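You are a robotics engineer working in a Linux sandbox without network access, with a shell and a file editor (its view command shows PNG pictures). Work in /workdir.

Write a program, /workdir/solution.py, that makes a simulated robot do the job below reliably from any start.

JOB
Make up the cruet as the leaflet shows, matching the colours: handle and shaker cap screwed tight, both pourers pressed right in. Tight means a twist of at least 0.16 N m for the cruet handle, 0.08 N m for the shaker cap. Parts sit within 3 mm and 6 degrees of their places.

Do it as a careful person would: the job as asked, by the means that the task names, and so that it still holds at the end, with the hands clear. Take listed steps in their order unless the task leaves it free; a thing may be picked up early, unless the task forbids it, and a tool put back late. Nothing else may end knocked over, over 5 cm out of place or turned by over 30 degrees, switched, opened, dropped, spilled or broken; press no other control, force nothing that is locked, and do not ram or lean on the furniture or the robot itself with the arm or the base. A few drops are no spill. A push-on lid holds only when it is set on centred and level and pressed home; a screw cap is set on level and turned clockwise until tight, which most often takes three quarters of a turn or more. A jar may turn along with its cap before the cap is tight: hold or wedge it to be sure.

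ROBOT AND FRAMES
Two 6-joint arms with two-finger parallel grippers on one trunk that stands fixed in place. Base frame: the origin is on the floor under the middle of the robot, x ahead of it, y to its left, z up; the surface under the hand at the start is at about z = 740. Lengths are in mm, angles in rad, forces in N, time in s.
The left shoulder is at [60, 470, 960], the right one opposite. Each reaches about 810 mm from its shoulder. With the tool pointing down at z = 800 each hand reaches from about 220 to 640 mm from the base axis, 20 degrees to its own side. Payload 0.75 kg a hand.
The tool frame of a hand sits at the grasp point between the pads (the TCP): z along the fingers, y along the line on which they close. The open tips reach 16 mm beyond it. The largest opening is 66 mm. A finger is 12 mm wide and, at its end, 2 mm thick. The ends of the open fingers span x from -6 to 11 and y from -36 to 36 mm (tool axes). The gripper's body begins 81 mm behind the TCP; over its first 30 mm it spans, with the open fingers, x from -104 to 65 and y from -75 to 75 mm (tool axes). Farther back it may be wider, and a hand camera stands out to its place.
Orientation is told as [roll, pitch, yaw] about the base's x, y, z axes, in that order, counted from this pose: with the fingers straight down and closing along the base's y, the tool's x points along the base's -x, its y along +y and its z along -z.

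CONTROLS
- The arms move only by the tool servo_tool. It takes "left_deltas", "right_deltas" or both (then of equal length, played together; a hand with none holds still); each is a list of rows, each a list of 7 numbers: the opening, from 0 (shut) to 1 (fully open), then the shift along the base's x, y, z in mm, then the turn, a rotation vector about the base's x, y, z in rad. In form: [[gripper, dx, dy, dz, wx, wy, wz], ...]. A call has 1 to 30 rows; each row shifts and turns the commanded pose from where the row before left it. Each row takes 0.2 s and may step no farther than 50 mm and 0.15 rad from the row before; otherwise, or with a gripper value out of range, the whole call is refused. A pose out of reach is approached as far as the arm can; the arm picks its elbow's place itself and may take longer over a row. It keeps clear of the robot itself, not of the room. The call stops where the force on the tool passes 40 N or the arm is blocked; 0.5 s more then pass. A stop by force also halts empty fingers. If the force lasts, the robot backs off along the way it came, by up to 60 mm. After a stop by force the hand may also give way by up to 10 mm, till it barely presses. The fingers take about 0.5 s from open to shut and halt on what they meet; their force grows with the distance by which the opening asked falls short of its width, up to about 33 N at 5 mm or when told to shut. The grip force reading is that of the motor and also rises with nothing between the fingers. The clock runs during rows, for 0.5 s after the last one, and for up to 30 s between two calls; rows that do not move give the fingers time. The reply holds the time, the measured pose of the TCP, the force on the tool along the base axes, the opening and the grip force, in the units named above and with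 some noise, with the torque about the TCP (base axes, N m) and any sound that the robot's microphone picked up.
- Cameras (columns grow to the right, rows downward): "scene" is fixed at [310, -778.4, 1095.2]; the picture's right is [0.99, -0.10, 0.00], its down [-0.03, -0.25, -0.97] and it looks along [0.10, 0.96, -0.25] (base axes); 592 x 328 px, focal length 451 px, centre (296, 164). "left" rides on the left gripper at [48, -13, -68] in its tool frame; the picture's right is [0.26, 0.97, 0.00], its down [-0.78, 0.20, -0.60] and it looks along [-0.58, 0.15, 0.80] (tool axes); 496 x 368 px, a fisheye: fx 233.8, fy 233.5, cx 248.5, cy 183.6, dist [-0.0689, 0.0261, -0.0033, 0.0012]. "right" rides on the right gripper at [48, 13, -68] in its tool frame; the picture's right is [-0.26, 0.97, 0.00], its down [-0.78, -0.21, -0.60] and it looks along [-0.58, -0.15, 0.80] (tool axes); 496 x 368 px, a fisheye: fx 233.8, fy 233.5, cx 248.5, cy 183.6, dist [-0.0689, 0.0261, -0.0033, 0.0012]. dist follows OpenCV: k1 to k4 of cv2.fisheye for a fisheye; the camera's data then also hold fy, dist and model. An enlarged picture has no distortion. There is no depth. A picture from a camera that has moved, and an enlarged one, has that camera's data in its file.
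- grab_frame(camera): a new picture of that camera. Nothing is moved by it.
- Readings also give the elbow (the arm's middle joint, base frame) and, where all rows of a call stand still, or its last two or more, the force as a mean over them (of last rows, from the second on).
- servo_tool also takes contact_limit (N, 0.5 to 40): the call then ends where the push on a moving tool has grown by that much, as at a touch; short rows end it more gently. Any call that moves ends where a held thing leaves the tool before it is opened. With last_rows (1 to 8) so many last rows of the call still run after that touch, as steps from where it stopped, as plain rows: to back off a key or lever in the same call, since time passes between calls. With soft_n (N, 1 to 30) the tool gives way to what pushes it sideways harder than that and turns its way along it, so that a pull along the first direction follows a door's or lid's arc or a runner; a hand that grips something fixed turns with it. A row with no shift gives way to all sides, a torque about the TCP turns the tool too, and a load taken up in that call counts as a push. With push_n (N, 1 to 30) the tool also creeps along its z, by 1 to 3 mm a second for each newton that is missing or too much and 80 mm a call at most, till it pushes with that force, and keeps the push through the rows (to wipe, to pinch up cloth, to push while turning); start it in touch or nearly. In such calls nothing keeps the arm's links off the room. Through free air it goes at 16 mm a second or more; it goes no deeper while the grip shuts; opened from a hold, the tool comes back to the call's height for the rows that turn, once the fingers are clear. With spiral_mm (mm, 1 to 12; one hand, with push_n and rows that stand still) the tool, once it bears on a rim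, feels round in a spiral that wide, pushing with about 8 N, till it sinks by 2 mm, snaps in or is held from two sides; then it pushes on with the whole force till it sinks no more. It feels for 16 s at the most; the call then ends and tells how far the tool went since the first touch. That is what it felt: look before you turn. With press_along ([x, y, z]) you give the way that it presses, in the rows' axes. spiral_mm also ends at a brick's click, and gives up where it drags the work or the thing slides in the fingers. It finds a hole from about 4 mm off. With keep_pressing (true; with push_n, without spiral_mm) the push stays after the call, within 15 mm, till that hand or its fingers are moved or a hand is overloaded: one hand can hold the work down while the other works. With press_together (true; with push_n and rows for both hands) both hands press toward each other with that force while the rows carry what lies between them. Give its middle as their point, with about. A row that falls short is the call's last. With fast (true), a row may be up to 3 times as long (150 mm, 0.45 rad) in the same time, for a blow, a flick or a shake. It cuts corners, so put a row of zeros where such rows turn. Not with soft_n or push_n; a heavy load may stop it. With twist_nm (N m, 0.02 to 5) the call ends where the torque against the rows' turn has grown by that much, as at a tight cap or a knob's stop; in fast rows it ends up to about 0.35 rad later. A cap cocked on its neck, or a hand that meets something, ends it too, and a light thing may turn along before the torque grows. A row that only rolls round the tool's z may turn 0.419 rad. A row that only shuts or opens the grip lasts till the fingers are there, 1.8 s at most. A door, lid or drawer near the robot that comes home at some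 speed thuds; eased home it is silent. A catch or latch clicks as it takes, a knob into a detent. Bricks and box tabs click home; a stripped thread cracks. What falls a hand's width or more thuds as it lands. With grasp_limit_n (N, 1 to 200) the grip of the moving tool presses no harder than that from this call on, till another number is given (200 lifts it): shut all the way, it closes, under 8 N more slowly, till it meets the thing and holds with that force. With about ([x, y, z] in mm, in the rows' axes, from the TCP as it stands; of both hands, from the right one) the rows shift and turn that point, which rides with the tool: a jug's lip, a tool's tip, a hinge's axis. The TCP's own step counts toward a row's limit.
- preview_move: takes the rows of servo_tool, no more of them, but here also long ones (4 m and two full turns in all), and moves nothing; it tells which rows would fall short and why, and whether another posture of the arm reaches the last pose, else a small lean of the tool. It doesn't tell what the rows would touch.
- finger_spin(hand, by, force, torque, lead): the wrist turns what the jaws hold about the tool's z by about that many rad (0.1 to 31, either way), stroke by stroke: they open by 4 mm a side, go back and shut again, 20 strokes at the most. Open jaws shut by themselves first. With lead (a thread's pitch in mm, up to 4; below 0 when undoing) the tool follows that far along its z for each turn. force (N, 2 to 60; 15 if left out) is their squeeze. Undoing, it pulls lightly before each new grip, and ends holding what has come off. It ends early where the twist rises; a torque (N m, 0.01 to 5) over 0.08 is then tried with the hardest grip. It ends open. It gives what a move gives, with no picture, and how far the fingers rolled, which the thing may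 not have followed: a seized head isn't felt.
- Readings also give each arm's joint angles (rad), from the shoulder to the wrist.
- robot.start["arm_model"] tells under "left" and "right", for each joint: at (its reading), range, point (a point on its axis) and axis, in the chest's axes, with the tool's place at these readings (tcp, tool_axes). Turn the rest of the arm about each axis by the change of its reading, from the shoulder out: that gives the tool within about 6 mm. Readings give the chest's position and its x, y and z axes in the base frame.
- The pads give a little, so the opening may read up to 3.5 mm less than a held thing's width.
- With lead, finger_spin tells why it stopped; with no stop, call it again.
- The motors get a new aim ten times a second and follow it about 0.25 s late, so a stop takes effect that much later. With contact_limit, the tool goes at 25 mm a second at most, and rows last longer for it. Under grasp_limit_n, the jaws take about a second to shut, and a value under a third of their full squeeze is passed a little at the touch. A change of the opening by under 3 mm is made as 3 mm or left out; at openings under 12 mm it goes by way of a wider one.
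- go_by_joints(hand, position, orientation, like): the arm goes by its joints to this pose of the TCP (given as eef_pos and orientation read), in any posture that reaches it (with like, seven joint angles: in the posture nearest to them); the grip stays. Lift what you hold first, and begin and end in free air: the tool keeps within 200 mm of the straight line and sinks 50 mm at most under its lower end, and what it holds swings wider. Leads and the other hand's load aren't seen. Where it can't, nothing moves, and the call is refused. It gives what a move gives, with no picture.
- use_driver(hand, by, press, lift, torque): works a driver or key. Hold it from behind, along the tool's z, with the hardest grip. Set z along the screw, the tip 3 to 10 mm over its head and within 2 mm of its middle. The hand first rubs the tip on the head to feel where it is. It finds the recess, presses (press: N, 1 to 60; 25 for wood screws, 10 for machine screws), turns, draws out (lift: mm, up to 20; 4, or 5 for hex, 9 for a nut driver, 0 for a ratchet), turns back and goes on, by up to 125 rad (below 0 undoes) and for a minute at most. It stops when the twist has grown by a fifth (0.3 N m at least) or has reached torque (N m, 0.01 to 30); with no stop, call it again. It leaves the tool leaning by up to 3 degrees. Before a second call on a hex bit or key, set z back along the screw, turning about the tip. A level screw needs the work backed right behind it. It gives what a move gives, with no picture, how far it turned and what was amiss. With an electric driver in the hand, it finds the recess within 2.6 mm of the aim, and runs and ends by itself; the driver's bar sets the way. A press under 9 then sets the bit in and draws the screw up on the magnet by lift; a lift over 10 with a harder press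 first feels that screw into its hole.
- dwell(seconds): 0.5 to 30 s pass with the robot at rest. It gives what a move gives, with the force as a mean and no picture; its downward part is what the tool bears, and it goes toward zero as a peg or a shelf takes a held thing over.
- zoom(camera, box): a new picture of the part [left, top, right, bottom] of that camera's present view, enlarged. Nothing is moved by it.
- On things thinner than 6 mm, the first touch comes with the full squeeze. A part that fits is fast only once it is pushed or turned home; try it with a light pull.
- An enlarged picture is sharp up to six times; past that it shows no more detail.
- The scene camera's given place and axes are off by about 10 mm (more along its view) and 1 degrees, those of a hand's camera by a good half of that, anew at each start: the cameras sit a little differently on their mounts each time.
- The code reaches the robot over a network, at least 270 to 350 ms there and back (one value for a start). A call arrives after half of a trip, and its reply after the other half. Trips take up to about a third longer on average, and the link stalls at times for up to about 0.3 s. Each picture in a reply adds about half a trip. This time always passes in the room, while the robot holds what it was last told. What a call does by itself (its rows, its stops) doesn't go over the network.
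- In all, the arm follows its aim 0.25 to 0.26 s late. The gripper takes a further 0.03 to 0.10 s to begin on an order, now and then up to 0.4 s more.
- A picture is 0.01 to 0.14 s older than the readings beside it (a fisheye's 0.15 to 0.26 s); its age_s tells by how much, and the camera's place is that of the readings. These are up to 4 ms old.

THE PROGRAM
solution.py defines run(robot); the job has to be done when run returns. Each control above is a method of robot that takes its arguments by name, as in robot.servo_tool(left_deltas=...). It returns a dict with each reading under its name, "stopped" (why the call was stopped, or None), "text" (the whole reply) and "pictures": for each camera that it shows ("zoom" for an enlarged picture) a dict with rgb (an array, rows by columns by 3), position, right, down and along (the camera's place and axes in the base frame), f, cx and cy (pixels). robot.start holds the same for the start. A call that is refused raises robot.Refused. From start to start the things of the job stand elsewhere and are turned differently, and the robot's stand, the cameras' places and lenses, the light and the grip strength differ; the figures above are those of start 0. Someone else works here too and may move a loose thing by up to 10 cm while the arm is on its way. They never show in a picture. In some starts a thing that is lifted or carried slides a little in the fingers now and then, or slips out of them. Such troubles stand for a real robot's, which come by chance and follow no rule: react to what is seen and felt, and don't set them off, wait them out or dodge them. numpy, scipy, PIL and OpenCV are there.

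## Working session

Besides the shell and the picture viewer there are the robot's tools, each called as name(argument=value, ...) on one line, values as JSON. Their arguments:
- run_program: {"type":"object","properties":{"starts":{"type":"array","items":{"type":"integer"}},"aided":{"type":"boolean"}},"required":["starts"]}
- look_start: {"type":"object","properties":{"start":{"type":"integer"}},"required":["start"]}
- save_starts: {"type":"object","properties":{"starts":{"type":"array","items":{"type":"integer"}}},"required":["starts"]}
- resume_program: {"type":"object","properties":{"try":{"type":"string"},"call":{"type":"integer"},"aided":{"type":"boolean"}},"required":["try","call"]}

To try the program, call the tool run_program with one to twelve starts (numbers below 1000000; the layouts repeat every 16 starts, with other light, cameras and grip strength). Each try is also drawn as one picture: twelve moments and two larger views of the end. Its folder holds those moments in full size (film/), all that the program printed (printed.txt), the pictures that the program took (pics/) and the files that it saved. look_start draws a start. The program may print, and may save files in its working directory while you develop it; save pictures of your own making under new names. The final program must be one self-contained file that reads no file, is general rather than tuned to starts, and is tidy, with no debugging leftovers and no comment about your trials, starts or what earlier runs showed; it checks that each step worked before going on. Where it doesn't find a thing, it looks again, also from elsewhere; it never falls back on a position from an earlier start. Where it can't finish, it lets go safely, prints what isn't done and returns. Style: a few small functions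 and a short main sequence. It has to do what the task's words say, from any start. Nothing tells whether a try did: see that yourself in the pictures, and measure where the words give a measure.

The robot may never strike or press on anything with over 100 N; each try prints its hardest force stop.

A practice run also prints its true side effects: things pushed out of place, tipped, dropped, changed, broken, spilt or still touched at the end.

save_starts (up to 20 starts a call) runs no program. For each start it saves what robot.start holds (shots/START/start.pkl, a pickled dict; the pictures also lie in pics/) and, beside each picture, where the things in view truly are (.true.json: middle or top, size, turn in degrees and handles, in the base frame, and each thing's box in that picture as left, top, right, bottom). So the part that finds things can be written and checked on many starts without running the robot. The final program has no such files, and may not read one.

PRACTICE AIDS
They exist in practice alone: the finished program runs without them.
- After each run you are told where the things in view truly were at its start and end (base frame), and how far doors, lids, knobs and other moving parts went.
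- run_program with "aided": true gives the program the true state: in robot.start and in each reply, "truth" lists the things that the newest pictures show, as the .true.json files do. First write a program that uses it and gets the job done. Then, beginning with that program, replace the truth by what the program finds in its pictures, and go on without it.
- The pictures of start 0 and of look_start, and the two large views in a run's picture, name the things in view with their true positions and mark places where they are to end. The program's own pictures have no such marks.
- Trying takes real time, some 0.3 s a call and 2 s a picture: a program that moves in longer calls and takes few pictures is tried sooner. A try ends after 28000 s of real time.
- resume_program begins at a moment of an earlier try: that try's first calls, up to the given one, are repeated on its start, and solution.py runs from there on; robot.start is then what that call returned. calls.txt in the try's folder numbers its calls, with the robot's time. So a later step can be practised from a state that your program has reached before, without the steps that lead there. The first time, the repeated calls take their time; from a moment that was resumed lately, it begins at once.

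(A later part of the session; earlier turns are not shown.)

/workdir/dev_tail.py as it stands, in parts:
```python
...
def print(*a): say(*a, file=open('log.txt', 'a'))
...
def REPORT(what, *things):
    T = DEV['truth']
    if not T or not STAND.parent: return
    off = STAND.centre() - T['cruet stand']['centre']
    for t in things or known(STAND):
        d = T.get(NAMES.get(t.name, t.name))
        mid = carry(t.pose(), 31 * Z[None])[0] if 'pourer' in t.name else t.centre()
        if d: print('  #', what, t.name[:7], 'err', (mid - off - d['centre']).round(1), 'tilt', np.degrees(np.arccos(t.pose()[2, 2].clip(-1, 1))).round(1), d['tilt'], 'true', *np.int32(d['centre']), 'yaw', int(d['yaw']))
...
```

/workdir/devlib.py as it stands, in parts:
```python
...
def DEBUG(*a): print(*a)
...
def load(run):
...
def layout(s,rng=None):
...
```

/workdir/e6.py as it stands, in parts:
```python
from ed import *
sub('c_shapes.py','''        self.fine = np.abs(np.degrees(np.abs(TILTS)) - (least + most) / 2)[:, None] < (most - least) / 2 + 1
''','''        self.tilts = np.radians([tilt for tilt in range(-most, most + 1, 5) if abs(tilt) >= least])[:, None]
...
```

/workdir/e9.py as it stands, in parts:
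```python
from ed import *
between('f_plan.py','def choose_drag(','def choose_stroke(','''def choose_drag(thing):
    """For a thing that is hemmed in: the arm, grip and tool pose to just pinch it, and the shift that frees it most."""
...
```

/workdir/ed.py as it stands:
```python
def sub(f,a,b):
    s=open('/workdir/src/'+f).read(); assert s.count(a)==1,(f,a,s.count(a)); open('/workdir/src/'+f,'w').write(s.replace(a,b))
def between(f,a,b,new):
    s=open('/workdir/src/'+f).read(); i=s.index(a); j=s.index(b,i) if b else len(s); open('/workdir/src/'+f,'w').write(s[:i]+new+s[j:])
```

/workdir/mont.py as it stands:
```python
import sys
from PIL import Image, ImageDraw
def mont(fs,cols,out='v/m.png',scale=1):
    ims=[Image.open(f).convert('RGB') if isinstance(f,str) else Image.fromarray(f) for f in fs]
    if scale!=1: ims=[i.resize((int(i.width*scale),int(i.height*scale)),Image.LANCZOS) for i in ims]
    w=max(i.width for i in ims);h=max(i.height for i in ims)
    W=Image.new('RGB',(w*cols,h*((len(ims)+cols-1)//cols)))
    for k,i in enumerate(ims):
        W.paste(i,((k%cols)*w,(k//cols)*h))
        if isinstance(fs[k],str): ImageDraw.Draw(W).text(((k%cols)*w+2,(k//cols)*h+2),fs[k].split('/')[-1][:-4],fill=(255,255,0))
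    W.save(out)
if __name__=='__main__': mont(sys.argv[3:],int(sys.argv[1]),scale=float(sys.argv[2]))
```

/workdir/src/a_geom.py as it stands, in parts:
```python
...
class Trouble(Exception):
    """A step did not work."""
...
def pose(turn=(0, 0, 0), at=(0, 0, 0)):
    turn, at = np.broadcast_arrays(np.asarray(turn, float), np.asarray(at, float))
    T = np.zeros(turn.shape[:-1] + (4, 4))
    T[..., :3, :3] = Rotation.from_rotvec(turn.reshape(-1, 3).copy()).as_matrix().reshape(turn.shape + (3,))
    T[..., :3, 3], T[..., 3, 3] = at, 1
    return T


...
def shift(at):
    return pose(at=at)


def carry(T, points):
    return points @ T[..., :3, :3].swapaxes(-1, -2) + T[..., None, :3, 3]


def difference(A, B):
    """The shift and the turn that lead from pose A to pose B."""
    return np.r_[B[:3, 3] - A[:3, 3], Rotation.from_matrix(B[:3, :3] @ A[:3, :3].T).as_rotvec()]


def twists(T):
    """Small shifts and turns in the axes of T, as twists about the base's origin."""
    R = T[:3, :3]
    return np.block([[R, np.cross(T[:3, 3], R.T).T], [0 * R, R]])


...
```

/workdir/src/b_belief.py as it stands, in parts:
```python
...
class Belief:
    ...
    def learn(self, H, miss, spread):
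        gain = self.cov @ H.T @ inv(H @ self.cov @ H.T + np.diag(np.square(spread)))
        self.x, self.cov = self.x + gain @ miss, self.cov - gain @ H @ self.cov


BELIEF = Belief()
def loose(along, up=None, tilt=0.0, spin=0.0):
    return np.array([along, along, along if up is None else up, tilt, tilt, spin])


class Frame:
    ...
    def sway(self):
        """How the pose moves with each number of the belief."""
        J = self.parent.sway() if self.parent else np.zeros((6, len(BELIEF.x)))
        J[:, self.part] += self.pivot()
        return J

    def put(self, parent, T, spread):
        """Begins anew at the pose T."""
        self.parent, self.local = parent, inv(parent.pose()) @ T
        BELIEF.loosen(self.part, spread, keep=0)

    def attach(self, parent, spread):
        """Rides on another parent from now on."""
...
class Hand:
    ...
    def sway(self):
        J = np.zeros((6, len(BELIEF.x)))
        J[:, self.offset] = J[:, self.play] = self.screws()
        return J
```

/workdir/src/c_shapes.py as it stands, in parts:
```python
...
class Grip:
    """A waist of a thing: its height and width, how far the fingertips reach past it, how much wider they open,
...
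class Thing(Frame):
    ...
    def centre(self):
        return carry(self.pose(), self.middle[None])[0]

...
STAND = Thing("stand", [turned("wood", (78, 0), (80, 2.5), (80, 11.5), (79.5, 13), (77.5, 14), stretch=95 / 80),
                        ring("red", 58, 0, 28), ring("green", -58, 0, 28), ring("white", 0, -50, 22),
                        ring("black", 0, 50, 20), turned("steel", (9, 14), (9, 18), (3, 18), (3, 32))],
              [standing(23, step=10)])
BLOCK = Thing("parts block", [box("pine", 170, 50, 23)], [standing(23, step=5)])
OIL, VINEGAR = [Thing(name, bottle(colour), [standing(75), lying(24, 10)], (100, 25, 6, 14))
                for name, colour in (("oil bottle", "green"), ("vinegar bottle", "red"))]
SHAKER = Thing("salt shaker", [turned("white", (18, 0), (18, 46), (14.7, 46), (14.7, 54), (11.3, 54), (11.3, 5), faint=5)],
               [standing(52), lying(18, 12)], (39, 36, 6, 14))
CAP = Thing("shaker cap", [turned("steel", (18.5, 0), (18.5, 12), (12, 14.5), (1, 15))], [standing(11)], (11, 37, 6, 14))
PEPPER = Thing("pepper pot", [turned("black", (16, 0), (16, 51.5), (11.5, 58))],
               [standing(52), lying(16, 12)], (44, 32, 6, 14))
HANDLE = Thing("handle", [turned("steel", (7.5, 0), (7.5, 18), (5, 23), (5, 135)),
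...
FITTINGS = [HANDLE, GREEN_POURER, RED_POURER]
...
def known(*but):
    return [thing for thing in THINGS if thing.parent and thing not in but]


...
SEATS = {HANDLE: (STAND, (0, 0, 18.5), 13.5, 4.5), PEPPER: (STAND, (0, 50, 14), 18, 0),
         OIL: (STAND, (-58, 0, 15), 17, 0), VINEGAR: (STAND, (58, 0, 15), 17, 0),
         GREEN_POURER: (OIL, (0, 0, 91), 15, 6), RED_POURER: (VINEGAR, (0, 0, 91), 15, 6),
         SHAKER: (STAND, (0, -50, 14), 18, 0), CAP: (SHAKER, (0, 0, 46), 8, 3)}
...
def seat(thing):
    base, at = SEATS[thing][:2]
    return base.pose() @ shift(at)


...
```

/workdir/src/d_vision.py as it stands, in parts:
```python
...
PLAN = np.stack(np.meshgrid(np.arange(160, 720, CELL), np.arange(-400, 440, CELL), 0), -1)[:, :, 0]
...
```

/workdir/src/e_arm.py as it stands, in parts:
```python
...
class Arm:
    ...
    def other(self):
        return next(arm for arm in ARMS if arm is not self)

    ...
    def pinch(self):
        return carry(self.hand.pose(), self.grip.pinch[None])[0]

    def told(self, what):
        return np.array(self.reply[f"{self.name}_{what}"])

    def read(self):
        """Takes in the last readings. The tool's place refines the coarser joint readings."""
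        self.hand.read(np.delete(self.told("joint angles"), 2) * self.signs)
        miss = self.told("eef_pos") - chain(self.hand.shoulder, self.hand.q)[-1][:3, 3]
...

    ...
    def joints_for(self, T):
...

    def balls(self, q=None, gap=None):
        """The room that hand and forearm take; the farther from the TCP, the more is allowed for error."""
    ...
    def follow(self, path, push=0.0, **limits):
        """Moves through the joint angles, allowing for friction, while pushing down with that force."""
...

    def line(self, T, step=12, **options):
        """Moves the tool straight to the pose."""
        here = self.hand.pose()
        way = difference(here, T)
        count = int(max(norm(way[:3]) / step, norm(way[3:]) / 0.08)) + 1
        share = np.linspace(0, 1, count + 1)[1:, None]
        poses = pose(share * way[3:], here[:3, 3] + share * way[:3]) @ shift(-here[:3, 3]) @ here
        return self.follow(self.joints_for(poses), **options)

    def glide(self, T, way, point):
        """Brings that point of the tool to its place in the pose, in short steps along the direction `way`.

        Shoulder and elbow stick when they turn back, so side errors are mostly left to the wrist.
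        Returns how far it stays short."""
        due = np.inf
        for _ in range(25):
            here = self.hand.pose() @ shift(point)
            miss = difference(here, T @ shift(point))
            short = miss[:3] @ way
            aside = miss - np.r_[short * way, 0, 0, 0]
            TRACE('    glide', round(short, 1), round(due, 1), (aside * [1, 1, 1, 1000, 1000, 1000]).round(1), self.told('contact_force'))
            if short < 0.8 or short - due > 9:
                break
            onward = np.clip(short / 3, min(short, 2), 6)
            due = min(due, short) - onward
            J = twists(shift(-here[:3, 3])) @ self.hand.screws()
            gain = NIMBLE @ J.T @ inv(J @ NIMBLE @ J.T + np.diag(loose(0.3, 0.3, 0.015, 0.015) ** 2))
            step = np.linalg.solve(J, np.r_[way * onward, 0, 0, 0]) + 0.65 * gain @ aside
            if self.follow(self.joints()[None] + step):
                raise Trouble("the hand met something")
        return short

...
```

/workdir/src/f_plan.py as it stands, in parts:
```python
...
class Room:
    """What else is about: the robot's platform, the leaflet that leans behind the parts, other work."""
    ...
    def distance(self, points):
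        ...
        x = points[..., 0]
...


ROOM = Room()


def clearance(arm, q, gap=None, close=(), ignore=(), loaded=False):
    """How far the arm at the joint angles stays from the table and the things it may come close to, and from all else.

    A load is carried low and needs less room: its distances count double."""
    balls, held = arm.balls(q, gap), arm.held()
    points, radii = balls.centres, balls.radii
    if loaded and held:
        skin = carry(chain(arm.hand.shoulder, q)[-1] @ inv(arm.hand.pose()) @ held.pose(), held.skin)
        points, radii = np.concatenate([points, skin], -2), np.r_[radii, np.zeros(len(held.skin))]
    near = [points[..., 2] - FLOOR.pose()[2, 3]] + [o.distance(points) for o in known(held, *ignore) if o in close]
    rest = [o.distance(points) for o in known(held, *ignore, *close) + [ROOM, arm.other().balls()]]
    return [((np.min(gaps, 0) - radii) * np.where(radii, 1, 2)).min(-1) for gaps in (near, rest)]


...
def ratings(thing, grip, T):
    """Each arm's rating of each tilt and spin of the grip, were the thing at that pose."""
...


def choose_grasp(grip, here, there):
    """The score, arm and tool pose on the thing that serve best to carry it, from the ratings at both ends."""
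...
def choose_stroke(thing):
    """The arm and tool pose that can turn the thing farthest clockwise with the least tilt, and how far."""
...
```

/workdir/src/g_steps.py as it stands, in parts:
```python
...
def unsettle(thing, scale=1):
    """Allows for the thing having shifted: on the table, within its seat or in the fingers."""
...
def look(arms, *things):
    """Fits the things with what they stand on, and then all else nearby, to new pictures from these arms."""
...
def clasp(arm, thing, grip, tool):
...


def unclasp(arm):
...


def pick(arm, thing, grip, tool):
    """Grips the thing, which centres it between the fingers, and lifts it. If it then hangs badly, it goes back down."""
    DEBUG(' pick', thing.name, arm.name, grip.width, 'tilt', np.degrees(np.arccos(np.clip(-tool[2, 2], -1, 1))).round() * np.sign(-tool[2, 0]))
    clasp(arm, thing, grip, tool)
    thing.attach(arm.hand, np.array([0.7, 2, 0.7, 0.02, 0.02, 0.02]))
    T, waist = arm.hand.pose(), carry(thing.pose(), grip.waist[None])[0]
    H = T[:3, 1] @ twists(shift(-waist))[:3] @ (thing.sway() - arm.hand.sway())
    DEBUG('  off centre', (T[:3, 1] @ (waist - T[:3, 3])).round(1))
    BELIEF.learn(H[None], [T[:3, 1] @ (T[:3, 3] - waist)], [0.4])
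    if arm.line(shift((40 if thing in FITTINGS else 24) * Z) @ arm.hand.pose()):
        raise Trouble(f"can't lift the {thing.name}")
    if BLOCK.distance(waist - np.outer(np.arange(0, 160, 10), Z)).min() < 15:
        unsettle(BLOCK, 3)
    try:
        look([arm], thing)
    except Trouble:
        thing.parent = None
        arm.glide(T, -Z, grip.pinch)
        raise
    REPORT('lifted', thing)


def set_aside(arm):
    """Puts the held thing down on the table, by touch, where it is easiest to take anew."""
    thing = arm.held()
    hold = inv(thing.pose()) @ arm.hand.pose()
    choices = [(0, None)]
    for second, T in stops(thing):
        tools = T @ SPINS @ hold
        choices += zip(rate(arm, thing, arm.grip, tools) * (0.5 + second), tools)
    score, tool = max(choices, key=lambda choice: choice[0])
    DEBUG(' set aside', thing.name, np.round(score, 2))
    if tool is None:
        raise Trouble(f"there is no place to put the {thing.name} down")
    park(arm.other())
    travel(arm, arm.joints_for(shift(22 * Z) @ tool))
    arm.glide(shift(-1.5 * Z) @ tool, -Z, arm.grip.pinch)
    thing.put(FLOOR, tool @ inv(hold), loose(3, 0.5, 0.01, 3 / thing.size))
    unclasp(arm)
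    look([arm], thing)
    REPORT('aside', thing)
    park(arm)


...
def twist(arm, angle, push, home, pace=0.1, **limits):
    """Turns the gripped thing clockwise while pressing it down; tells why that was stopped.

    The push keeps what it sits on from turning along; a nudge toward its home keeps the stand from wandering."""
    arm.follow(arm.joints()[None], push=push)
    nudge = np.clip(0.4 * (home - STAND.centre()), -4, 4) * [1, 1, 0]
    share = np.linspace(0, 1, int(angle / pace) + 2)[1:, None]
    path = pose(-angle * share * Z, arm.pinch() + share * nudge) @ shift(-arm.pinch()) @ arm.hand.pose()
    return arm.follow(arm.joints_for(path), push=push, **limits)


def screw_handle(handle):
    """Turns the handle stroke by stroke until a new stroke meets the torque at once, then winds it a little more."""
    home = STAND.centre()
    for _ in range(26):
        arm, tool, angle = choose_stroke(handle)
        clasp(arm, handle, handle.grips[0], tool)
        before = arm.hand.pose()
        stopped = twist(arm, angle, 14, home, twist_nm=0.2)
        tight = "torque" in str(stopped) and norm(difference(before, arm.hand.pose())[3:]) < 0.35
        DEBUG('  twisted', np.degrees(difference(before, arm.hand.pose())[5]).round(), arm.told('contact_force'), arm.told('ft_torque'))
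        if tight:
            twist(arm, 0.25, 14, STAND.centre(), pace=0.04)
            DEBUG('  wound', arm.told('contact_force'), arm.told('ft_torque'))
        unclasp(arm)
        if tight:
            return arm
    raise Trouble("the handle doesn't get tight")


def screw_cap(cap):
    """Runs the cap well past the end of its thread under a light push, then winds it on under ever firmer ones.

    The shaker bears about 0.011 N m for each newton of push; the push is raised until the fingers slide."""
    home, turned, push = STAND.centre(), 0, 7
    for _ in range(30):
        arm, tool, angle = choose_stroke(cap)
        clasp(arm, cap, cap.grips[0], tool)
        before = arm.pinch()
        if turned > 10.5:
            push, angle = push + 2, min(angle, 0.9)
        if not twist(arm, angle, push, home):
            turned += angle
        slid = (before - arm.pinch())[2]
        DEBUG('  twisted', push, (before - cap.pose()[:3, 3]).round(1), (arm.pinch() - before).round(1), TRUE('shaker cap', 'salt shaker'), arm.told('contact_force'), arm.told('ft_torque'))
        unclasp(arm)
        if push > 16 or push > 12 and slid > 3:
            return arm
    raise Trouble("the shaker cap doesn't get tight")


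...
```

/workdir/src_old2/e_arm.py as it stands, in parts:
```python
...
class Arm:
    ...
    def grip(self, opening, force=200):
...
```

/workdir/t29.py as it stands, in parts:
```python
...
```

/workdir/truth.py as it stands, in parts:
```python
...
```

```bash
cd /workdir; python3 t29.py 02 03 04 2>&1 | cut -c1-200; grep -h "heard" runs/0[34]*/log.txt | sed 's/.*heard/heard/' | sort | uniq -c; cat t9.py; cat t25.py; python3 t25.py 045
```

```text
Traceback (most recent call last):
  File "/workdir/t29.py", line 5, in <module>
    log=open(run+'/log.txt').read()
        ~~~~^^^^^^^^^^^^^^^^
FileNotFoundError: [Errno 2] No such file or directory: 'runs/020_start17/log.txt'
      4 heard: crash
     97 heard: snap
      1 heard: thud
exec(open('devlib.py').read())
for s in map(int,sys.argv[1:]) if sys.argv[1:] else range(16):
    T=layout(s);DEBUG=lambda *a:None;out=[];t0=time.time()
    b=T.get('slotted block')
    if b: ROOM.clutter=norm((np.abs(PLAN[...,:2]-b['centre'][:2])-[65,58]).clip(0),axis=2)
    def tilt(G): return round(np.degrees(np.arccos(-G[2,2]))*np.sign(-G[2,0]))
    for t in SEATS:
        o=t.name[:4]
        for k in range(2):
            t1=time.time();plan=choose_pick(t,1.8)
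            if plan:
                arm,g,G,stop=plan
                o+=' %s%+d'%(arm.name[0],tilt(G))+(' [stop w%d %ds]'%(g.width,time.time()-t1) if stop else '');break
            try: arm,g,G,way=choose_drag(t);o+=' DRAG %s %s'%(arm.name[0],way.round());t.put(FLOOR,shift(way)@t.pose(),loose(1))
            except Trouble: o+=' FAIL';break
        t.put(SEATS[t][0],seat(t),loose(0))
        out.append(o)
    print(s,' | '.join(out),round(time.time()-t0),flush=True)
import pickle,glob,re,sys,numpy as np
def wrap(a): return (a+60)%360-60
for run in sorted(glob.glob('runs/03[02]_start*')) if len(sys.argv)<2 else sorted(sum([glob.glob('runs/%s*'%a) for a in sys.argv[1:]],[])):
    log=open(run+'/log.txt').read()
    for name,base,key in (('shaker cap','salt shaker','shaker cap'),('cruet handle','cruet stand','handle')):
        m=re.search('MARK mounted %s call (\d+)'%key,log);e=re.findall('MARK done %s call (\d+)'%key,log)
        if not m or not e: continue
        seq=[]
        for f in sorted(glob.glob(run+'/snap*.pkl'),key=lambda f:int(re.findall(r'\d+',f)[-1])):
            k=int(re.findall(r'\d+',f)[-1])
            if int(m[1])<=k<=int(e[-1]):
                T=pickle.load(open(f,'rb'))[3];seq.append((T[name]['yaw'],T[base]['yaw'],T[name]['centre'][2]))
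        seq=np.array(seq);d=wrap(-np.diff(seq[:,:2],axis=0));use=np.abs(d).max(1)>1.5
        rel=(d[:,0]-d[:,1])
        print(run[5:],key[-6:],'rel %d'%rel.sum(),'base %d'%d[:,1].sum(),'z',seq[-1,2],' '.join('%d/%d'%(a,b) for a,b in zip(rel[use],d[use,1]))[-90:])
045_start100 er cap rel 540 base 371 z 808.0 44/6 82/-1 59/-1 79/0 77/3 82/-3 78/1 24/53 4/76 1/48 9/43 0/48 0/48 1/50
045_start100 handle rel 1440 base -13 z 839.0 82/-3 123/-2 131/0 135/-1 119/0 139/-1 138/-2 139/2 145/-2 139/-1 135/0 15/-3
045_start102 er cap rel 540 base 371 z 808.0 29/0 77/2 81/1 77/2 74/6 77/4 79/0 31/49 7/74 8/42 -1/50 1/50 0/40 0/51
045_start102 handle rel 1455 base 3 z 839.0 69/0 269/0 263/4 271/0 270/0 270/0 43/-1
045_start103 er cap rel 539 base 277 z 808.0 59/2 79/0 79/1 76/3 78/1 80/0 69/9 10/69 4/48 5/42 0/50 0/52
045_start103 handle rel 1441 base 1 z 839.0 69/0 274/-2 269/1 271/0 271/0 266/4 21/0 0/-2
045_start104 er cap rel 539 base 285 z 808.0 58/2 59/1 60/-1 61/-1 58/2 58/1 38/2 45/4 39/0 45/5 6/33 3/47 9/40 0/34 0/39 0/40 0/37
045_start104 handle rel 1451 base -12 z 839.0 40/-7 95/-5 108/-2 125/-4 101/-3 115/-3 98/0 113/7 117/0 105/1 110/0 112/0 112/0 96/-1 4/5
045_start106 handle rel 1455 base -16 z 839.0 40/-1 125/-4 146/-5 121/0 131/-1 132/-5 138/1 146/0 160/0 142/0 148/0 26/-1
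045_start107 er cap rel 534 base 289 z 808.0 34/6 82/-2 80/-2 80/2 81/-1 76/2 77/4 13/68 2/77 9/42 0/51 0/42
045_start107 handle rel 1439 base 0 z 839.0 118/0 270/0 270/0 270/0 269/0 243/0
045_start108 er cap rel 536 base 295 z 808.0 78/2 79/2 80/0 77/2 76/4 79/1 52/27 4/77 5/45 7/43 -1/51 0/41
045_start108 handle rel 1440 base -1 z 839.0 153/0 142/0 151/0 141/0 139/1 148/0 150/0 171/0 169/0 70/-1 6/-1
045_start110 er cap rel 535 base 288 z 808.0 26/4 80/0 76/5 78/1 78/3 80/0 78/2 27/53 5/75 0/48 4/48 3/49
045_start110 handle rel 1440 base -3 z 839.0 150/-3 269/0 269/0 269/0 268/0 216/0
045_start95 er cap rel 541 base 242 z 808.0 82/-2 78/1 78/1 76/3 79/0 78/-1 51/30 8/72 4/47 7/43 0/48
045_start95 handle rel 1457 base -4 z 839.0 94/-4 132/-2 122/0 107/1 132/0 120/0 135/0 114/1 133/-1 134/0 134/0 98/0 2/1
045_start96 er cap rel 539 base 252 z 808.0 79/1 78/1 78/2 76/4 79/1 78/5 61/18 4/75 3/49 3/49 0/47
045_start96 handle rel 1441 base -5 z 839.0 81/2 105/-1 125/-3 116/1 127/-1 110/6 147/-1 128/-1 133/0 137/-2 137/-2 90/0 5/-3
045_start98 er cap rel 534 base 272 z 808.0 81/-1 101/0 78/3 78/0 79/1 79/1 33/43 0/80 5/45 0/47 0/53
045_start98 handle rel 1440 base -7 z 839.0 160/-4 270/-1 269/0 271/-1 270/0 200/-1
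045_start99 er cap rel 541 base 337 z 808.0 78/0 80/0 77/1 79/0 78/1 77/2 58/20 4/75 3/46 7/43 0/49 0/50 0/50
045_start99 handle rel 1449 base -6 z 839.0 150/-4 270/0 271/0 272/-1 271/0 216/-1/workdir/t25.py:6: SyntaxWarning: invalid escape sequence '\d'
  m=re.search('MARK mounted %s call (\d+)'%key,log);e=re.findall('MARK done %s call (\d+)'%key,log)
/workdir/t25.py:6: SyntaxWarning: invalid escape sequence '\d'
  m=re.search('MARK mounted %s call (\d+)'%key,log);e=re.findall('MARK done %s call (\d+)'%key,log)
```

```bash
cd /workdir; cat > t37.py <<'E'
import pickle,glob,re,sys,numpy as np
for run in sorted(sum([glob.glob('runs/%s*'%a) for a in sys.argv[1:]],[])):
    out=[];last=None
    for f in sorted(glob.glob(run+'/snap*.pkl'),key=lambda f:int(re.findall(r'\d+',f)[-1])):
        k=int(re.findall(r'\d+',f)[-1]);T=pickle.load(open(f,'rb'))[3]
        if 'cruet stand' not in T: continue
        p=np.r_[T['cruet stand']['centre'][:2],T['cruet stand']['yaw']]
        if last is None: first=last=p;out.append(str(p.round()))
        if np.abs(p-last).max()>1.5: d=p-first;out.append('%d:%d,%d,%d°'%(k,d[0],d[1],(d[2]+180)%360-180));last=p
    print(run[5:],' '.join(out))
E
python3 t37.py 045; grep -v route runs/045_start104/log.txt | sed -n '/MARK mounted handle/,/MARK done handle/p' | grep "stroke\|twisted\|wound\|STOP" | cut -c1-150; grep -v route runs/045_start106/log.txt | grep -B8 -A3 "out of reach" | cut -c1-150;  grep -v route runs/045_start96/log.txt | grep -B8 -A3 "out of reach" | cut -c1-150
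```

```text
045_start100 [440.  24. -87.] 140:3,3,3° 159:4,7,5° 177:0,10,5° 229:0,13,7° 248:-1,15,9° 266:-4,14,7° 285:-6,19,9° 344:-9,22,13° 1038:-11,23,13° 1056:-13,23,12°
045_start102 [448.  75. -90.] 141:0,2,0° 159:-10,4,-4° 199:-13,7,-4° 552:-15,6,-3°
045_start103 [384.  32. -89.] 96:-2,1,-1° 140:-3,6,1° 160:-5,6,0° 219:-12,8,-4° 255:-12,7,-2° 841:-13,9,-2° 969:-15,10,-3°
045_start104 [457.  21. -89.] 100:-11,0,6° 118:-19,0,11° 136:-24,-3,13° 154:-31,-5,17° 171:-36,-5,20° 190:-41,-6,23° 209:-41,-8,23° 228:-34,-15,16° 321:-35,-17,15° 358:-31,-27,11° 714:-31,-29,11°
045_start106 [448.  25. -90.] 73:-4,0,-1° 115:-3,8,4° 133:-4,15,9° 186:-4,22,15° 205:-6,21,14° 250:-8,24,14° 271:-10,24,14° 326:-10,26,15°
045_start107 [ 388.   79. -102.] 137:-3,3,-1° 195:-5,4,-1°
045_start108 [367.   4.   1.] 97:-2,-1,0° 118:-3,-3,0° 198:-4,-6,-1° 239:-5,-8,-1° 259:-5,-10,-1° 296:-6,-11,1°
045_start110 [386. 113. -93.] 176:2,4,3° 888:0,5,3°
045_start95 [442.  29. -83.] 68:4,-1,-3° 73:2,-1,-3° 97:5,4,1° 115:6,7,3° 133:4,9,3° 152:2,8,2° 228:0,9,1° 319:-4,9,1°
045_start96 [460.  23. -89.] 99:-2,-1,-3° 135:-1,4,1° 171:-2,7,1° 188:-9,3,-5° 234:-9,5,-4° 254:-4,11,-3° 290:-6,16,-1° 309:-5,21,1° 327:-7,20,1° 346:-8,21,4°
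045_start98 [373.  19. -99.] 104:1,6,5° 125:0,8,6° 169:-2,11,7° 759:-3,9,8°
045_start99 [353.  10. -84.] 74:-3,0,0° 100:-4,4,4° 123:-3,6,4° 166:-5,9,5° 482:-6,9,7° 940:-8,9,7°
  stroke right 30.0 10 40
  twisted -39.0 [ 7.1 11.  11.2] [-0.17 -0.16  0.11]
  stroke right -30.0 190 90
  twisted -90.0 [-1.2 -3.7 19.6] [-0.44 -0.19  0.08]
  stroke right -35.0 190 110
  twisted -110.0 [ -3.  -11.3  21.9] [-0.2  -0.09  0.11]
  stroke right -35.0 190 120
  twisted -120.0 [ -5.  -13.7  21.6] [-0.2  -0.01  0.07]
  stroke right -25.0 180 100
  twisted -100.0 [-2.6 -7.4 16.9] [-0.19  0.07  0.11]
  stroke right -25.0 180 110
  twisted -110.0 [ -4.4 -11.8  18.5] [-0.17  0.03  0.1 ]
  stroke right -20.0 170 100
  twisted -101.0 [ -3.7 -10.7  15.3] [ 0.08 -0.03  0.08]
  stroke right -25.0 180 120
  twisted -122.0 [ -0.9 -11.9  17.1] [ 0.05 -0.09  0.08]
  stroke right -25.0 180 120
  twisted -119.0 [ -5.3 -13.4  18.6] [ 0.05 -0.01  0.13]
  stroke right -20.0 180 110
  twisted -111.0 [ -6.  -13.7  16.3] [ 0.03 -0.01  0.14]
  stroke right -20.0 180 110
  twisted -110.0 [ -5.8 -13.1  15.6] [ 0.01 -0.05  0.13]
  stroke right -20.0 180 110
  twisted -110.0 [ -5.7 -13.2  15.4] [-0.03 -0.04  0.1 ]
  stroke right -20.0 180 110
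  twisted -110.0 [ -5.5 -13.1  16.2] [-0.11 -0.05  0.15]
  stroke right -20.0 180 110
  STOP 333 stopped in row 18 (right hand): the torque grew by the amount asked; the commanded pose is now the measured one
  twisted -94.0 [5.2 8.2 5.5] [-0.29  0.22 -0.29]
  stroke right -25.0 190 130
  STOP 351 stopped in row 3 (right hand): the torque grew by the amount asked; the commanded pose is now the measured one
  twisted -7.0 [-9.3 -7.2 -3.3] [ 0.11 -0.01 -0.17]
  wound [ 6.   6.6 12.8] [-0.11  0.36  0.3 ]
  gap 30.4 30.1 [ 4.2 -7.1  6.1]
  twisted -141.0 [-7.3  3.4 15.1] [-0.02 -0.21  0.12]
  stroke left -15.0 100 150
  look 205 stand 0.72 handle 0.64 handle*3 0.66
  look 207 stand 0.74 handle 0.71
  # at handle err [1.6 1.1 0.6] tilt 1.1 0 true 442 46 841 yaw -38
  gap 30.6 29.9 [-6.5  7.3 -0.3]
  twisted -151.0 [-8.   3.7 16.5] [-0.05 -0.41  0.11]
Trouble: out of reach
MARK trouble call 218 t 439.7
  still stand 0.67
  still parts block 0.91
  gap 30.8 26.2 [-5.8  8.   0.1]
  twisted -121.0 [-10.8   4.8  15.6] [-0.01  0.01  0.13]
  stroke left -25.0 110 140
  look 188 stand 0.33 stand*3 0.61 handle 0.67
  look 190 stand 0.63 stand*3 0.64 handle 0.68
  # at handle err [1.5 0.5 0.5] tilt 1.4 0 true 451 26 841 yaw 104
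  gap 30.8 27.2 [-0.3 -1.2  2. ]
  twisted -140.0 [-10.3   4.4  17.1] [ 0.05 -0.04  0.14]
Trouble: out of reach
MARK trouble call 202 t 400.1
  still stand 0.65
  still parts block 0.91
```

```bash
cd /workdir; python3 t37.py 030 037 039 | awk '{printf "%s %s %s %s ... %s %s (%d)\n",$1,$2,$3,$4,$(NF-1),$NF,NF}'; grep -n "twist(arm" runs/0{30,37,39}*/solution.py | awk -F: '{print $3,$4}' | sort | uniq -c; grep -h "stroke" runs/045_start{100,106,96,95}/log.txt | head -80 | tr '\n' ';'
```

```text
030_start32 [460. 23. -89.] ... 846:-16,15,8° 936:-18,15,8° (14)
030_start35 [353. 10. -84.] ... 160:-3,0,-2° 770:-3,-13,-1° (6)
030_start37 [398. 75. -90.] ... 718:-8,4,-10° 771:-10,5,-11° (9)
030_start38 [448. 75. -90.] ... 778:-62,-38,4° 817:-64,-37,3° (11)
030_start39 [384. 32. -89.] ... 454:-4,-19,-2° 499:-4,-21,-3° (10)
030_start41 [384. -18. -91.] ... 619:2,-1,1° 760:0,-1,0° (6)
030_start42 [448. 25. -90.] ... 364:-14,-23,6° 401:-18,-21,8° (14)
030_start43 [ 388. 79. ... 759:-3,0,-3° 847:-5,2,-3° (8)
030_start44 [367. 4. 1.] ... 1087:-7,-18,5° 1125:-8,-21,4° (13)
030_start45 [366. 126. -91.] ... 278:-7,0,-10° 931:-9,1,-11° (8)
030_start46 [386. 113. -93.] ... 113. -93.] (4)
030_start47 [442. 29. -83.] ... 263:-38,-65,3° 328:-40,-68,8° (9)
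037_start65 [351. 85. -97.] ... 164:-3,3,0° 897:-5,5,0° (6)
037_start66 [373. 19. -99.] ... 223:-4,8,-23° 300:-4,8,-21° (10)
037_start67 [353. 10. -84.] ... 187:-7,11,0° 717:-7,10,2° (10)
037_start68 [440. 23. -87.] ... 348:-10,16,-3° 366:-11,17,-1° (14)
037_start69 [398. 75. -90.] ... 181:-6,4,0° 831:-8,5,0° (8)
037_start70 [448. 75. -90.] ... 222:-4,6,-2° 921:-6,6,-2° (9)
037_start72 [457. 21. -89.] ... 318:-17,29,-7° 1038:-19,29,-7° (16)
037_start73 [384. -18. -91.] ... 980:1,-8,0° 1195:-1,-7,0° (12)
037_start75 [ 388. 79. ... 657:-9,2,-2° 977:-11,4,-3° (10)
037_start76 [367. 4. 1.] ... 973:-10,-18,6° 1084:-10,-21,4° (13)
037_start78 [386. 113. -93.] ... 521:-2,1,4° 984:-4,1,4° (7)
037_start79 [442. 29. -83.] ... 748:-12,-28,-7° 1093:-14,-27,-7° (15)
039_start80 [460. 23. -89.] ... 329:-12,16,3° 1039:-16,17,1° (13)
039_start81 [351. 85. -97.] ... 889:-4,4,1° 962:-7,4,0° (7)
039_start82 [373. 19. -99.] ... 206:-1,7,-5° 243:-1,7,-3° (9)
039_start83 [353. 10. -84.] ... 238:-1,9,5° 1084:-3,9,5° (10)
039_start84 [440. 23. -87.] ... 324:-14,12,1° 1077:-16,13,1° (11)
039_start85 [398. 75. -90.] ... 358:-7,8,2° 937:-9,8,2° (9)
039_start86 [448. 75. -90.] ... 160:-3,0,-1° 295:-1,-1,-2° (7)
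039_start87 [384. 32. -89.] ... 1070:-9,2,-3° 1403:-11,3,-3° (10)
039_start89 [384. -18. -91.] ... 163:-6,-6,4° 184:-10,-12,4° (9)
039_start90 [448. 25. -90.] ... 324:-12,17,6° 1029:-14,17,6° (12)
039_start93 [366. 126. -91.] ... 180:-4,2,-2° 961:-6,3,-2° (7)
039_start94 [386. 113. -93.] ... 196:-3,1,1° 610:-2,-1,0° (7)
     12             twist(arm, 0.25, 14, STAND.centre(), pace=0.04) 
     12             twist(arm, 0.3, 12, STAND.centre(), pace=0.04) 
     12             twist(arm, 0.3, push + 2, pace=0.04) 
     24         if not twist(arm, angle, push, home) 
     12         stopped = twist(arm, angle, 10, home, twist_nm=0.2) 
     12         stopped = twist(arm, angle, 14, home, twist_nm=0.2) 
     12         stopped = twist(arm, angle, push, nudge, twist_nm=torque) 
     24 def twist(arm, angle, push, home, pace=0.1, **limits) 
     12 def twist(arm, angle, push, nudge=(0, 0, 0), pace=0.1, **limits) 
  stroke left -20.0 60 80;  stroke left -20.0 100 120;  stroke left -25.0 100 130;  stroke left -20.0 100 130;  stroke left -15.0 90 120;  stroke left -20.0 100 140;  stroke left -20.0 100 140;  stroke left -20.0 100 140;  stroke left -15.0 100 140;  stroke left -15.0 100 140;  stroke left -15.0 100 140;  stroke left -10.0 100 140;  stroke left -20.0 80 160;  stroke left -15.0 60 130;  stroke right -15.0 180 80;  stroke right -25.0 190 90;  stroke left -20.0 110 50;  stroke left 30.0 300 80;  stroke left -15.0 120 60;  stroke left 30.0 300 80;  stroke left 30.0 300 80;  stroke left -25.0 130 80;  stroke left 30.0 300 80;  stroke left -25.0 130 80;  stroke left -25.0 130 80;  stroke left -25.0 130 80;  stroke left 30.0 300 80;  stroke left 30.0 300 80;  stroke left 30.0 300 80;  stroke left -25.0 130 80;  stroke left 25.0 190 40;  stroke left -20.0 100 120;  stroke left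 -25.0 110 140;  stroke left -15.0 100 120;  stroke left -15.0 100 130;  stroke left -15.0 100 130;  stroke left -15.0 100 140;  stroke left -15.0 100 150;  stroke left -15.0 110 160;  stroke left -10.0 100 140;  stroke left -10.0 100 150;  stroke left -10.0 100 150;  stroke left -15.0 80 160;  stroke left -25.0 80 160;  stroke right 30.0 10 50;  stroke right -25.0 180 80;  stroke left -30.0 70 90;  stroke left -20.0 90 100;  stroke left -25.0 100 120;  stroke left -25.0 100 120;  stroke left -25.0 100 120;  stroke left -20.0 100 120;  stroke left -25.0 110 140;  stroke left -20.0 100 120;  stroke left -15.0 110 130;  stroke left -20.0 110 130;  stroke left -20.0 110 130;  stroke left -15.0 100 120;  stroke left -15.0 110 140;  stroke left -15.0 80 160;  stroke left -10.0 50 110;  stroke right -20.0 180 80;  stroke right -25.0 190 90;  stroke right -20.0 190 80;  stroke left -25.0 130 80;  stroke left -25.0 130 80;  stroke left -25.0 130 80;  stroke left -25.0 130 80;  stroke left -25.0 130 80;  stroke left -25.0 130 80;  stroke left -25.0 130 80;  stroke left -25.0 130 80;  stroke left -25.0 130 80;  stroke left -25.0 130 80;  stroke left -25.0 130 80;  stroke left -25.0 60 90;  stroke left -25.0 100 130;  stroke left -20.0 90 120;  stroke left -15.0 90 110;  stroke left -20.0 100 130;
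```

```bash
cd /workdir; cp -r src src_old7; cat > t38.py <<'E'
exec(open('devlib.py').read())
for s in range(16):
    T=layout(s);DEBUG=lambda *a:None;out=[]
    b=T.get('slotted block')
    if b: ROOM.clutter=norm((np.abs(PLAN[...,:2]-b['centre'][:2])-[65,58]).clip(0),axis=2)
    def tilt(G): return round(np.degrees(np.arccos(-G[2,2]))*np.sign(-G[2,0]))
    for t in SEATS:
        if t in (PEPPER,SHAKER,OIL,VINEGAR):
            o=t.name[:4]
            for h in {PEPPER:(44,38,33),SHAKER:(39,35,32),OIL:(100,97),VINEGAR:(100,97)}[t]:
                g=Grip(h,t.grips[0].width,6,14)
                sc,arm,G=choose_grasp(g,ratings(t,g,t.pose()),ratings(t,g,seat(t)))
                o+=' %s%+d:%.1f'%(arm.name[0],tilt(G),sc)
            out.append(o)
        t.put(SEATS[t][0],seat(t),loose(0))
    print(s,' | '.join(out),flush=True)
E
python3 t38.py; grep -n "\.line(" src/*.py
```

```text
0 pepp r-60:2.5 r-55:2.3 r-55:2.3 | oil  l+0:3.2 l+0:3.2 | vine r+10:3.1 r+10:3.1 | salt l-20:3.0 l-20:3.0 l-20:3.0
1 pepp r-35:2.7 r-35:2.7 r+35:2.6 | oil  l+0:3.2 l+0:3.2 | vine r+5:3.1 r+5:3.1 | salt l-20:3.0 l-20:3.0 l-20:3.0
2 pepp r+30:2.9 r+30:2.9 r-30:2.9 | oil  l+0:3.2 l+0:3.2 | vine r+0:3.2 r+0:3.2 | salt l-20:3.0 l-20:3.0 l-20:3.0
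3 pepp r+35:2.8 r+35:2.8 r-30:2.7 | oil  l+0:3.2 l+0:3.2 | vine r+0:3.2 r+0:3.2 | salt l-20:3.0 l-20:3.0 l-20:3.0
4 pepp r+50:2.5 r+50:2.5 r+50:2.4 | oil  l+0:3.2 l+0:3.2 | vine r-5:3.1 r-5:3.1 | salt l-20:3.0 l-20:3.0 l-20:3.0
5 pepp r+55:2.6 r-50:2.6 r-50:2.5 | oil  l+0:3.2 l+0:3.2 | vine r+10:3.1 r+10:3.1 | salt l-20:3.0 l-20:3.0 l-20:3.0
6 pepp l+35:2.8 l+35:2.8 l+35:2.8 | oil  l+0:3.2 l+0:3.2 | vine r+20:3.0 r+20:3.0 | salt l-20:3.0 l-20:3.0 l-20:3.0
7 pepp l+40:2.7 l+40:2.7 l+40:2.6 | oil  l+0:3.2 l+0:3.2 | vine r+0:3.2 r+0:3.2 | salt l-20:3.0 l-20:3.0 l-20:3.0
8 pepp l+40:2.4 l+40:2.4 r+45:2.3 | oil  l+0:3.2 l+0:3.2 | vine r+10:3.1 r+10:3.1 | salt l-20:3.0 l-20:3.0 l-20:3.0
9 pepp r+30:2.9 r+30:2.9 r-30:2.9 | oil  l+0:3.2 l+0:3.2 | vine r+0:3.2 r+0:3.2 | salt l-20:3.0 l-20:3.0 l-20:3.0
10 pepp l+45:2.4 l+45:2.3 l+45:2.3 | oil  l+0:3.2 l+0:3.2 | vine r-5:3.1 r-5:3.1 | salt l-20:3.0 l-20:3.0 l-20:3.0
11 pepp l-15:3.0 l-15:3.0 l-15:3.0 | oil  l+0:3.2 l+0:3.2 | vine r+10:3.1 r+10:3.1 | salt l-20:3.0 l-20:3.0 l-20:3.0
12 pepp l+40:2.6 r+50:2.7 r+50:2.6 | oil  l-10:3.1 l-10:3.1 | vine r-15:3.0 r-15:3.0 | salt l+110:0.0 l+110:0.0 l+110:0.0
13 pepp l+25:2.9 l-25:2.9 l-25:2.9 | oil  l+0:3.2 l+0:3.2 | vine r-15:3.0 r-15:3.0 | salt l-20:3.0 l-20:3.0 l-20:3.0
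14 pepp l-15:3.0 l-15:3.0 l-15:3.0 | oil  l+0:3.2 l+0:3.2 | vine r-15:3.0 r+15:3.0 | salt l-20:3.0 l-20:3.0 l-20:3.0
15 pepp r+65:2.3 r+60:2.3 r+60:2.3 | oil  l+10:3.1 l+10:3.1 | vine r+10:3.1 r+10:3.1 | salt l-20:3.0 l-20:3.0 l-20:3.0
src/g_steps.py:128:        arm.line(thing.pose() @ tool @ shift(-22 * Z))
src/g_steps.py:149:    arm.line(arm.hand.pose() @ shift(-45 * Z))
src/g_steps.py:161:    if arm.line(shift((40 if thing in FITTINGS else 24) * Z) @ arm.hand.pose()):
src/g_steps.py:227:            arm.line(over(depth + 20))
src/g_steps.py:228:            arm.line(over(depth + 12))
src/g_steps.py:249:            arm.line(shift(12 * Z) @ arm.hand.pose())
src/g_steps.py:260:    arm.line(shift(way + 2 * Z) @ arm.hand.pose(), step=5)
src/g_steps.py:389:                arm.line(shift(30 * Z) @ arm.hand.pose())
```

```bash
cd /workdir; cat > e12.py <<'E'
from ed import *
C,E,F,G=['/workdir/src/'+n for n in ('c_shapes.py','e_arm.py','f_plan.py','g_steps.py')]
sub(C,"(100, 25, 6, 14)","(98, 25, 6, 14)")
sub(C,"(39, 36, 6, 14)","(33, 36, 6, 14)")
sub(C,"(44, 32, 6, 14)","(37, 32, 6, 14)")
between(E,"    def line(self","    def glide(",'''    def line(self, T, step=12):
        """Moves the tool straight to the pose, as far as the arm reaches."""
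        here = self.hand.pose()
        way = difference(here, T)
        count = int(max(norm(way[:3]) / step, norm(way[3:]) / 0.08)) + 1
        share = np.linspace(0, 1, count + 1)[1:, None]
        path = self.joints_for(pose(share * way[3:], here[:3, 3] + share * way[:3]) @ shift(-here[:3, 3]) @ here)
        path = path[path[:, 2] > 0.3]
        if not len(path):
            raise Trouble("out of reach")
        return self.follow(path)

''')
sub(F,'''    A load is carried low and needs less room: its distances count double."""''','''    A load is carried low and kept over the table; it needs less room, so its distances count double."""''')
sub(F,'''    rest = [o.distance(points) for o in known(held, *ignore, *close) + [ROOM, arm.other().balls()]]
''','''    rest = [o.distance(points) for o in known(held, *ignore, *close) + [ROOM, arm.other().balls()]]
    rest.append(np.where(radii, np.inf, ROOM.inside(points)))
''')
sub(F,'''

ROOM = Room()''','''
    def inside(self, points):
        """How far the points are from where the table may end: at its front, or just left of the parts."""
        return np.minimum(points[..., 0] - 215, self.span[1] + 12 - points[..., 1])


ROOM = Room()''')
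between(G,"def pick(arm","def set_aside",'''def pick(arm, thing, grip, tool):
    """Grips the thing, which centres it between the fingers, and lifts it. If it then hangs badly, it goes back down."""
    def waist():
        return carry(thing.pose(), grip.waist[None])[0]

    DEBUG(' pick', thing.name, arm.name, grip.width, 'tilt', np.degrees(np.arccos(np.clip(-tool[2, 2], -1, 1))).round() * np.sign(-tool[2, 0]))
    clasp(arm, thing, grip, tool)
    thing.attach(arm.hand, np.array([0.7, 2, 0.7, 0.02, 0.02, 0.02]))
    T, start = arm.hand.pose(), waist()
    H = T[:3, 1] @ twists(shift(-start))[:3] @ (thing.sway() - arm.hand.sway())
    DEBUG('  off centre', (T[:3, 1] @ (start - T[:3, 3])).round(1))
    BELIEF.learn(H[None], [T[:3, 1] @ (T[:3, 3] - start)], [0.4])
    if arm.line(shift((40 if thing in FITTINGS else 24) * Z) @ arm.hand.pose()):
        raise Trouble(f"can't lift the {thing.name}")
    if BLOCK.distance(start - np.outer(np.arange(0, 160, 10), Z)).min() < 15:
        unsettle(BLOCK, 3)
    try:
        look([arm], thing)
        DEBUG('  in hand', (waist() - arm.pinch()).round(1))
        if thing not in FITTINGS and (arm.pinch() - waist())[2] > 8:
            raise Trouble(f"the {thing.name} has slid in the fingers")
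    except Trouble:
        T, thing.parent = shift(start - waist()) @ arm.hand.pose(), None
        arm.glide(T, -Z, grip.pinch)
        raise
    REPORT('lifted', thing)


''')
sub(G,"np.clip(0.4 * (home - STAND.centre()), -4, 4)","np.clip(0.4 * (home - STAND.centre()), -6, 6)")
between(G,"def screw_handle","def screw_cap",'''def screw_handle(handle):
    """Turns the handle stroke by stroke until a new stroke meets the torque at once, then winds it a little more.

    Toward the end of the thread, the push is firmer so that the stand bears the torque."""
    home, turned, push = STAND.centre(), 0, 10
    for _ in range(26):
        arm, tool, angle = choose_stroke(handle)
        clasp(arm, handle, handle.grips[0], tool)
        before, turned = arm.hand.pose(), turned + angle
        push = 14 if turned > 23 else push
        stopped = twist(arm, angle, push, home, twist_nm=0.2)
        tight = push == 14 and "torque" in str(stopped) and norm(difference(before, arm.hand.pose())[3:]) < 0.35
        DEBUG('  twisted', push, np.degrees(difference(before, arm.hand.pose())[5]).round(), arm.told('contact_force'), arm.told('ft_torque'))
        if tight:
            twist(arm, 0.25, push, STAND.centre(), pace=0.04)
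            DEBUG('  wound', arm.told('contact_force'), arm.told('ft_torque'))
        unclasp(arm)
        if tight:
            return arm
        push = 14 if stopped else push
    raise Trouble("the handle doesn't get tight")


''')
E
python3 e12.py; python3 t31.py 045_start10
```

```text
start100 pep n208 z32/82 c10 6.7s | oil n44 z40/52 c24 0.3s | vin n86 z43/53 c13 0.2s | sal n160 z30/54 c13 2.2s | sha n39 z78/94 c19 0.6s
start102 pep n88 z45/68 c12 2.4s | oil n59 z40/53 c23 0.3s | vin n36 z33/52 c13 0.2s | sal n102 z61/82 c14 9.3s | sha n116 z77/89 c11 0.8s
start103 pep n61 z42/53 c11 0.2s | oil n57 z41/52 c24 0.2s | vin n53 z42/52 c14 0.1s | sal n97 z97/124 c14 13.5s | sha n171 z64/89 c12 2.5s
start104 pep n62 z59/76 c12 3.0s | oil n41 z32/53 c22 0.2s | vin n65 z40/53 c22 0.2s | sal n41 z33/64 c6 0.4s | sha n49 z78/89 c19 1.0s
start106 pep n130 z159/220 c19 27.2s | oil n63 z41/53 c21 0.4s | vin n57 z42/53 c25 0.3s | sal n95 z99/146 c12 12.0s
start107 pep n169 z80/102 c7 6.9s | oil n66 z40/53 c19 0.3s | vin n39 z32/53 c18 0.1s | sal n100 z38/68 c15 2.4s | sha n147 z57/94 c14 1.6s
start108 pep n37 z46/56 c16 0.8s | oil n110 z33/67 c1 5.2s | vin n111 z40/53 c24 0.3s | sal the salt s 0.0s | sal n103 z150/244 c14 35.7s | sha n95 z140/237 c5 9.6s
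[59.43549339 85.26420195 86.97058824]Traceback (most recent call last):
  File "/workdir/e12.py", line 3, in <module>
    sub(C,"(100, 25, 6, 14)","(98, 25, 6, 14)")
    ~~~^^^^^^^^^^^^^^^^^^^^^^^^^^^^^^^^^^^^^^^^
  File "/workdir/ed.py", line 2, in sub
    s=open('/workdir/src/'+f).read(); assert s.count(a)==1,(f,a,s.count(a)); open('/workdir/src/'+f,'w').write(s.replace(a,b))
      ~~~~^^^^^^^^^^^^^^^^^^^
FileNotFoundError: [Errno 2] No such file or directory: '/workdir/src//workdir/src/c_shapes.py'
```

```bash
cd /workdir; sed -i "s#'/workdir/src/'+n#n#" e12.py; python3 e12.py; sed -i '/if thing not in FITTINGS: arm.hand.q=/d' t31.py; grep -A2 "heard: \(crash\|thud\)" runs/0[34]*/log.txt | grep "heard\|Trouble" | cut -c1-150;  python3 t31.py 045_start10
```

```text
runs/030_start39/log.txt:  !! 414 heard: thud
runs/037_start66/log.txt:  !! 368 heard: crash
runs/037_start66/log.txt-Trouble: the oil bottle slipped out of the fingers
runs/037_start68/log.txt:  !! 566 heard: crash
runs/037_start68/log.txt-Trouble: the oil bottle isn't where it was
runs/038_start5/log.txt:  !! 48 heard: crash
runs/045_start106/log.txt:  !! 745 heard: crash
runs/045_start106/log.txt-Trouble: the salt shaker slipped out of the fingers
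start100 pep n203 z48/82 c10 6.6s | oil n43 z42/52 c26 0.2s | vin n87 z40/53 c24 0.2s | sal n168 z38/53 c11 1.3s | sha n42 z83/91 c21 0.6s
start102 pep n77 z203/347 c12 6.2s | oil n58 z42/53 c24 0.2s | vin n34 z37/52 c24 0.1s | sal n94 z100/126 c14 12.7s | sha n116 z87/103 c17 1.3s
start103 pep n55 z48/55 c11 0.1s | oil n56 z43/52 c27 0.2s | vin n55 z42/52 c27 0.2s | sal n97 z101/124 c14 9.8s | sha n173 z71/93 c24 2.7s
start104 pep n66 z70/105 c12 3.3s | oil n40 z37/53 c27 0.1s | vin n64 z42/53 c25 0.1s | sal n42 z40/64 c14 0.3s | sha n48 z88/96 c20 1.0s
start106 pep n95 z98/192 c20 24.2s | oil n61 z48/53 c29 0.4s | vin n56 z48/53 c26 0.2s | sal n80 z128/223 c12 10.4s
start107 pep n178 z85/98 c7 8.8s | oil n66 z49/53 c30 0.4s | vin n39 z40/53 c30 0.1s | sal n107 z55/68 c14 3.0s | sha n147 z68/104 c24 1.7s
start108 pep n36 z55/64 c16 1.0s | oil n71 z93/164 c23 4.4s | vin n109 z41/53 c24 0.2s | sal the salt s 0.0s | sal n101 z162/200 c17 25.0s | sha n113 z181/294 c9 11.7s
[ 72.73017059 101.38606014  84.61764706]
```

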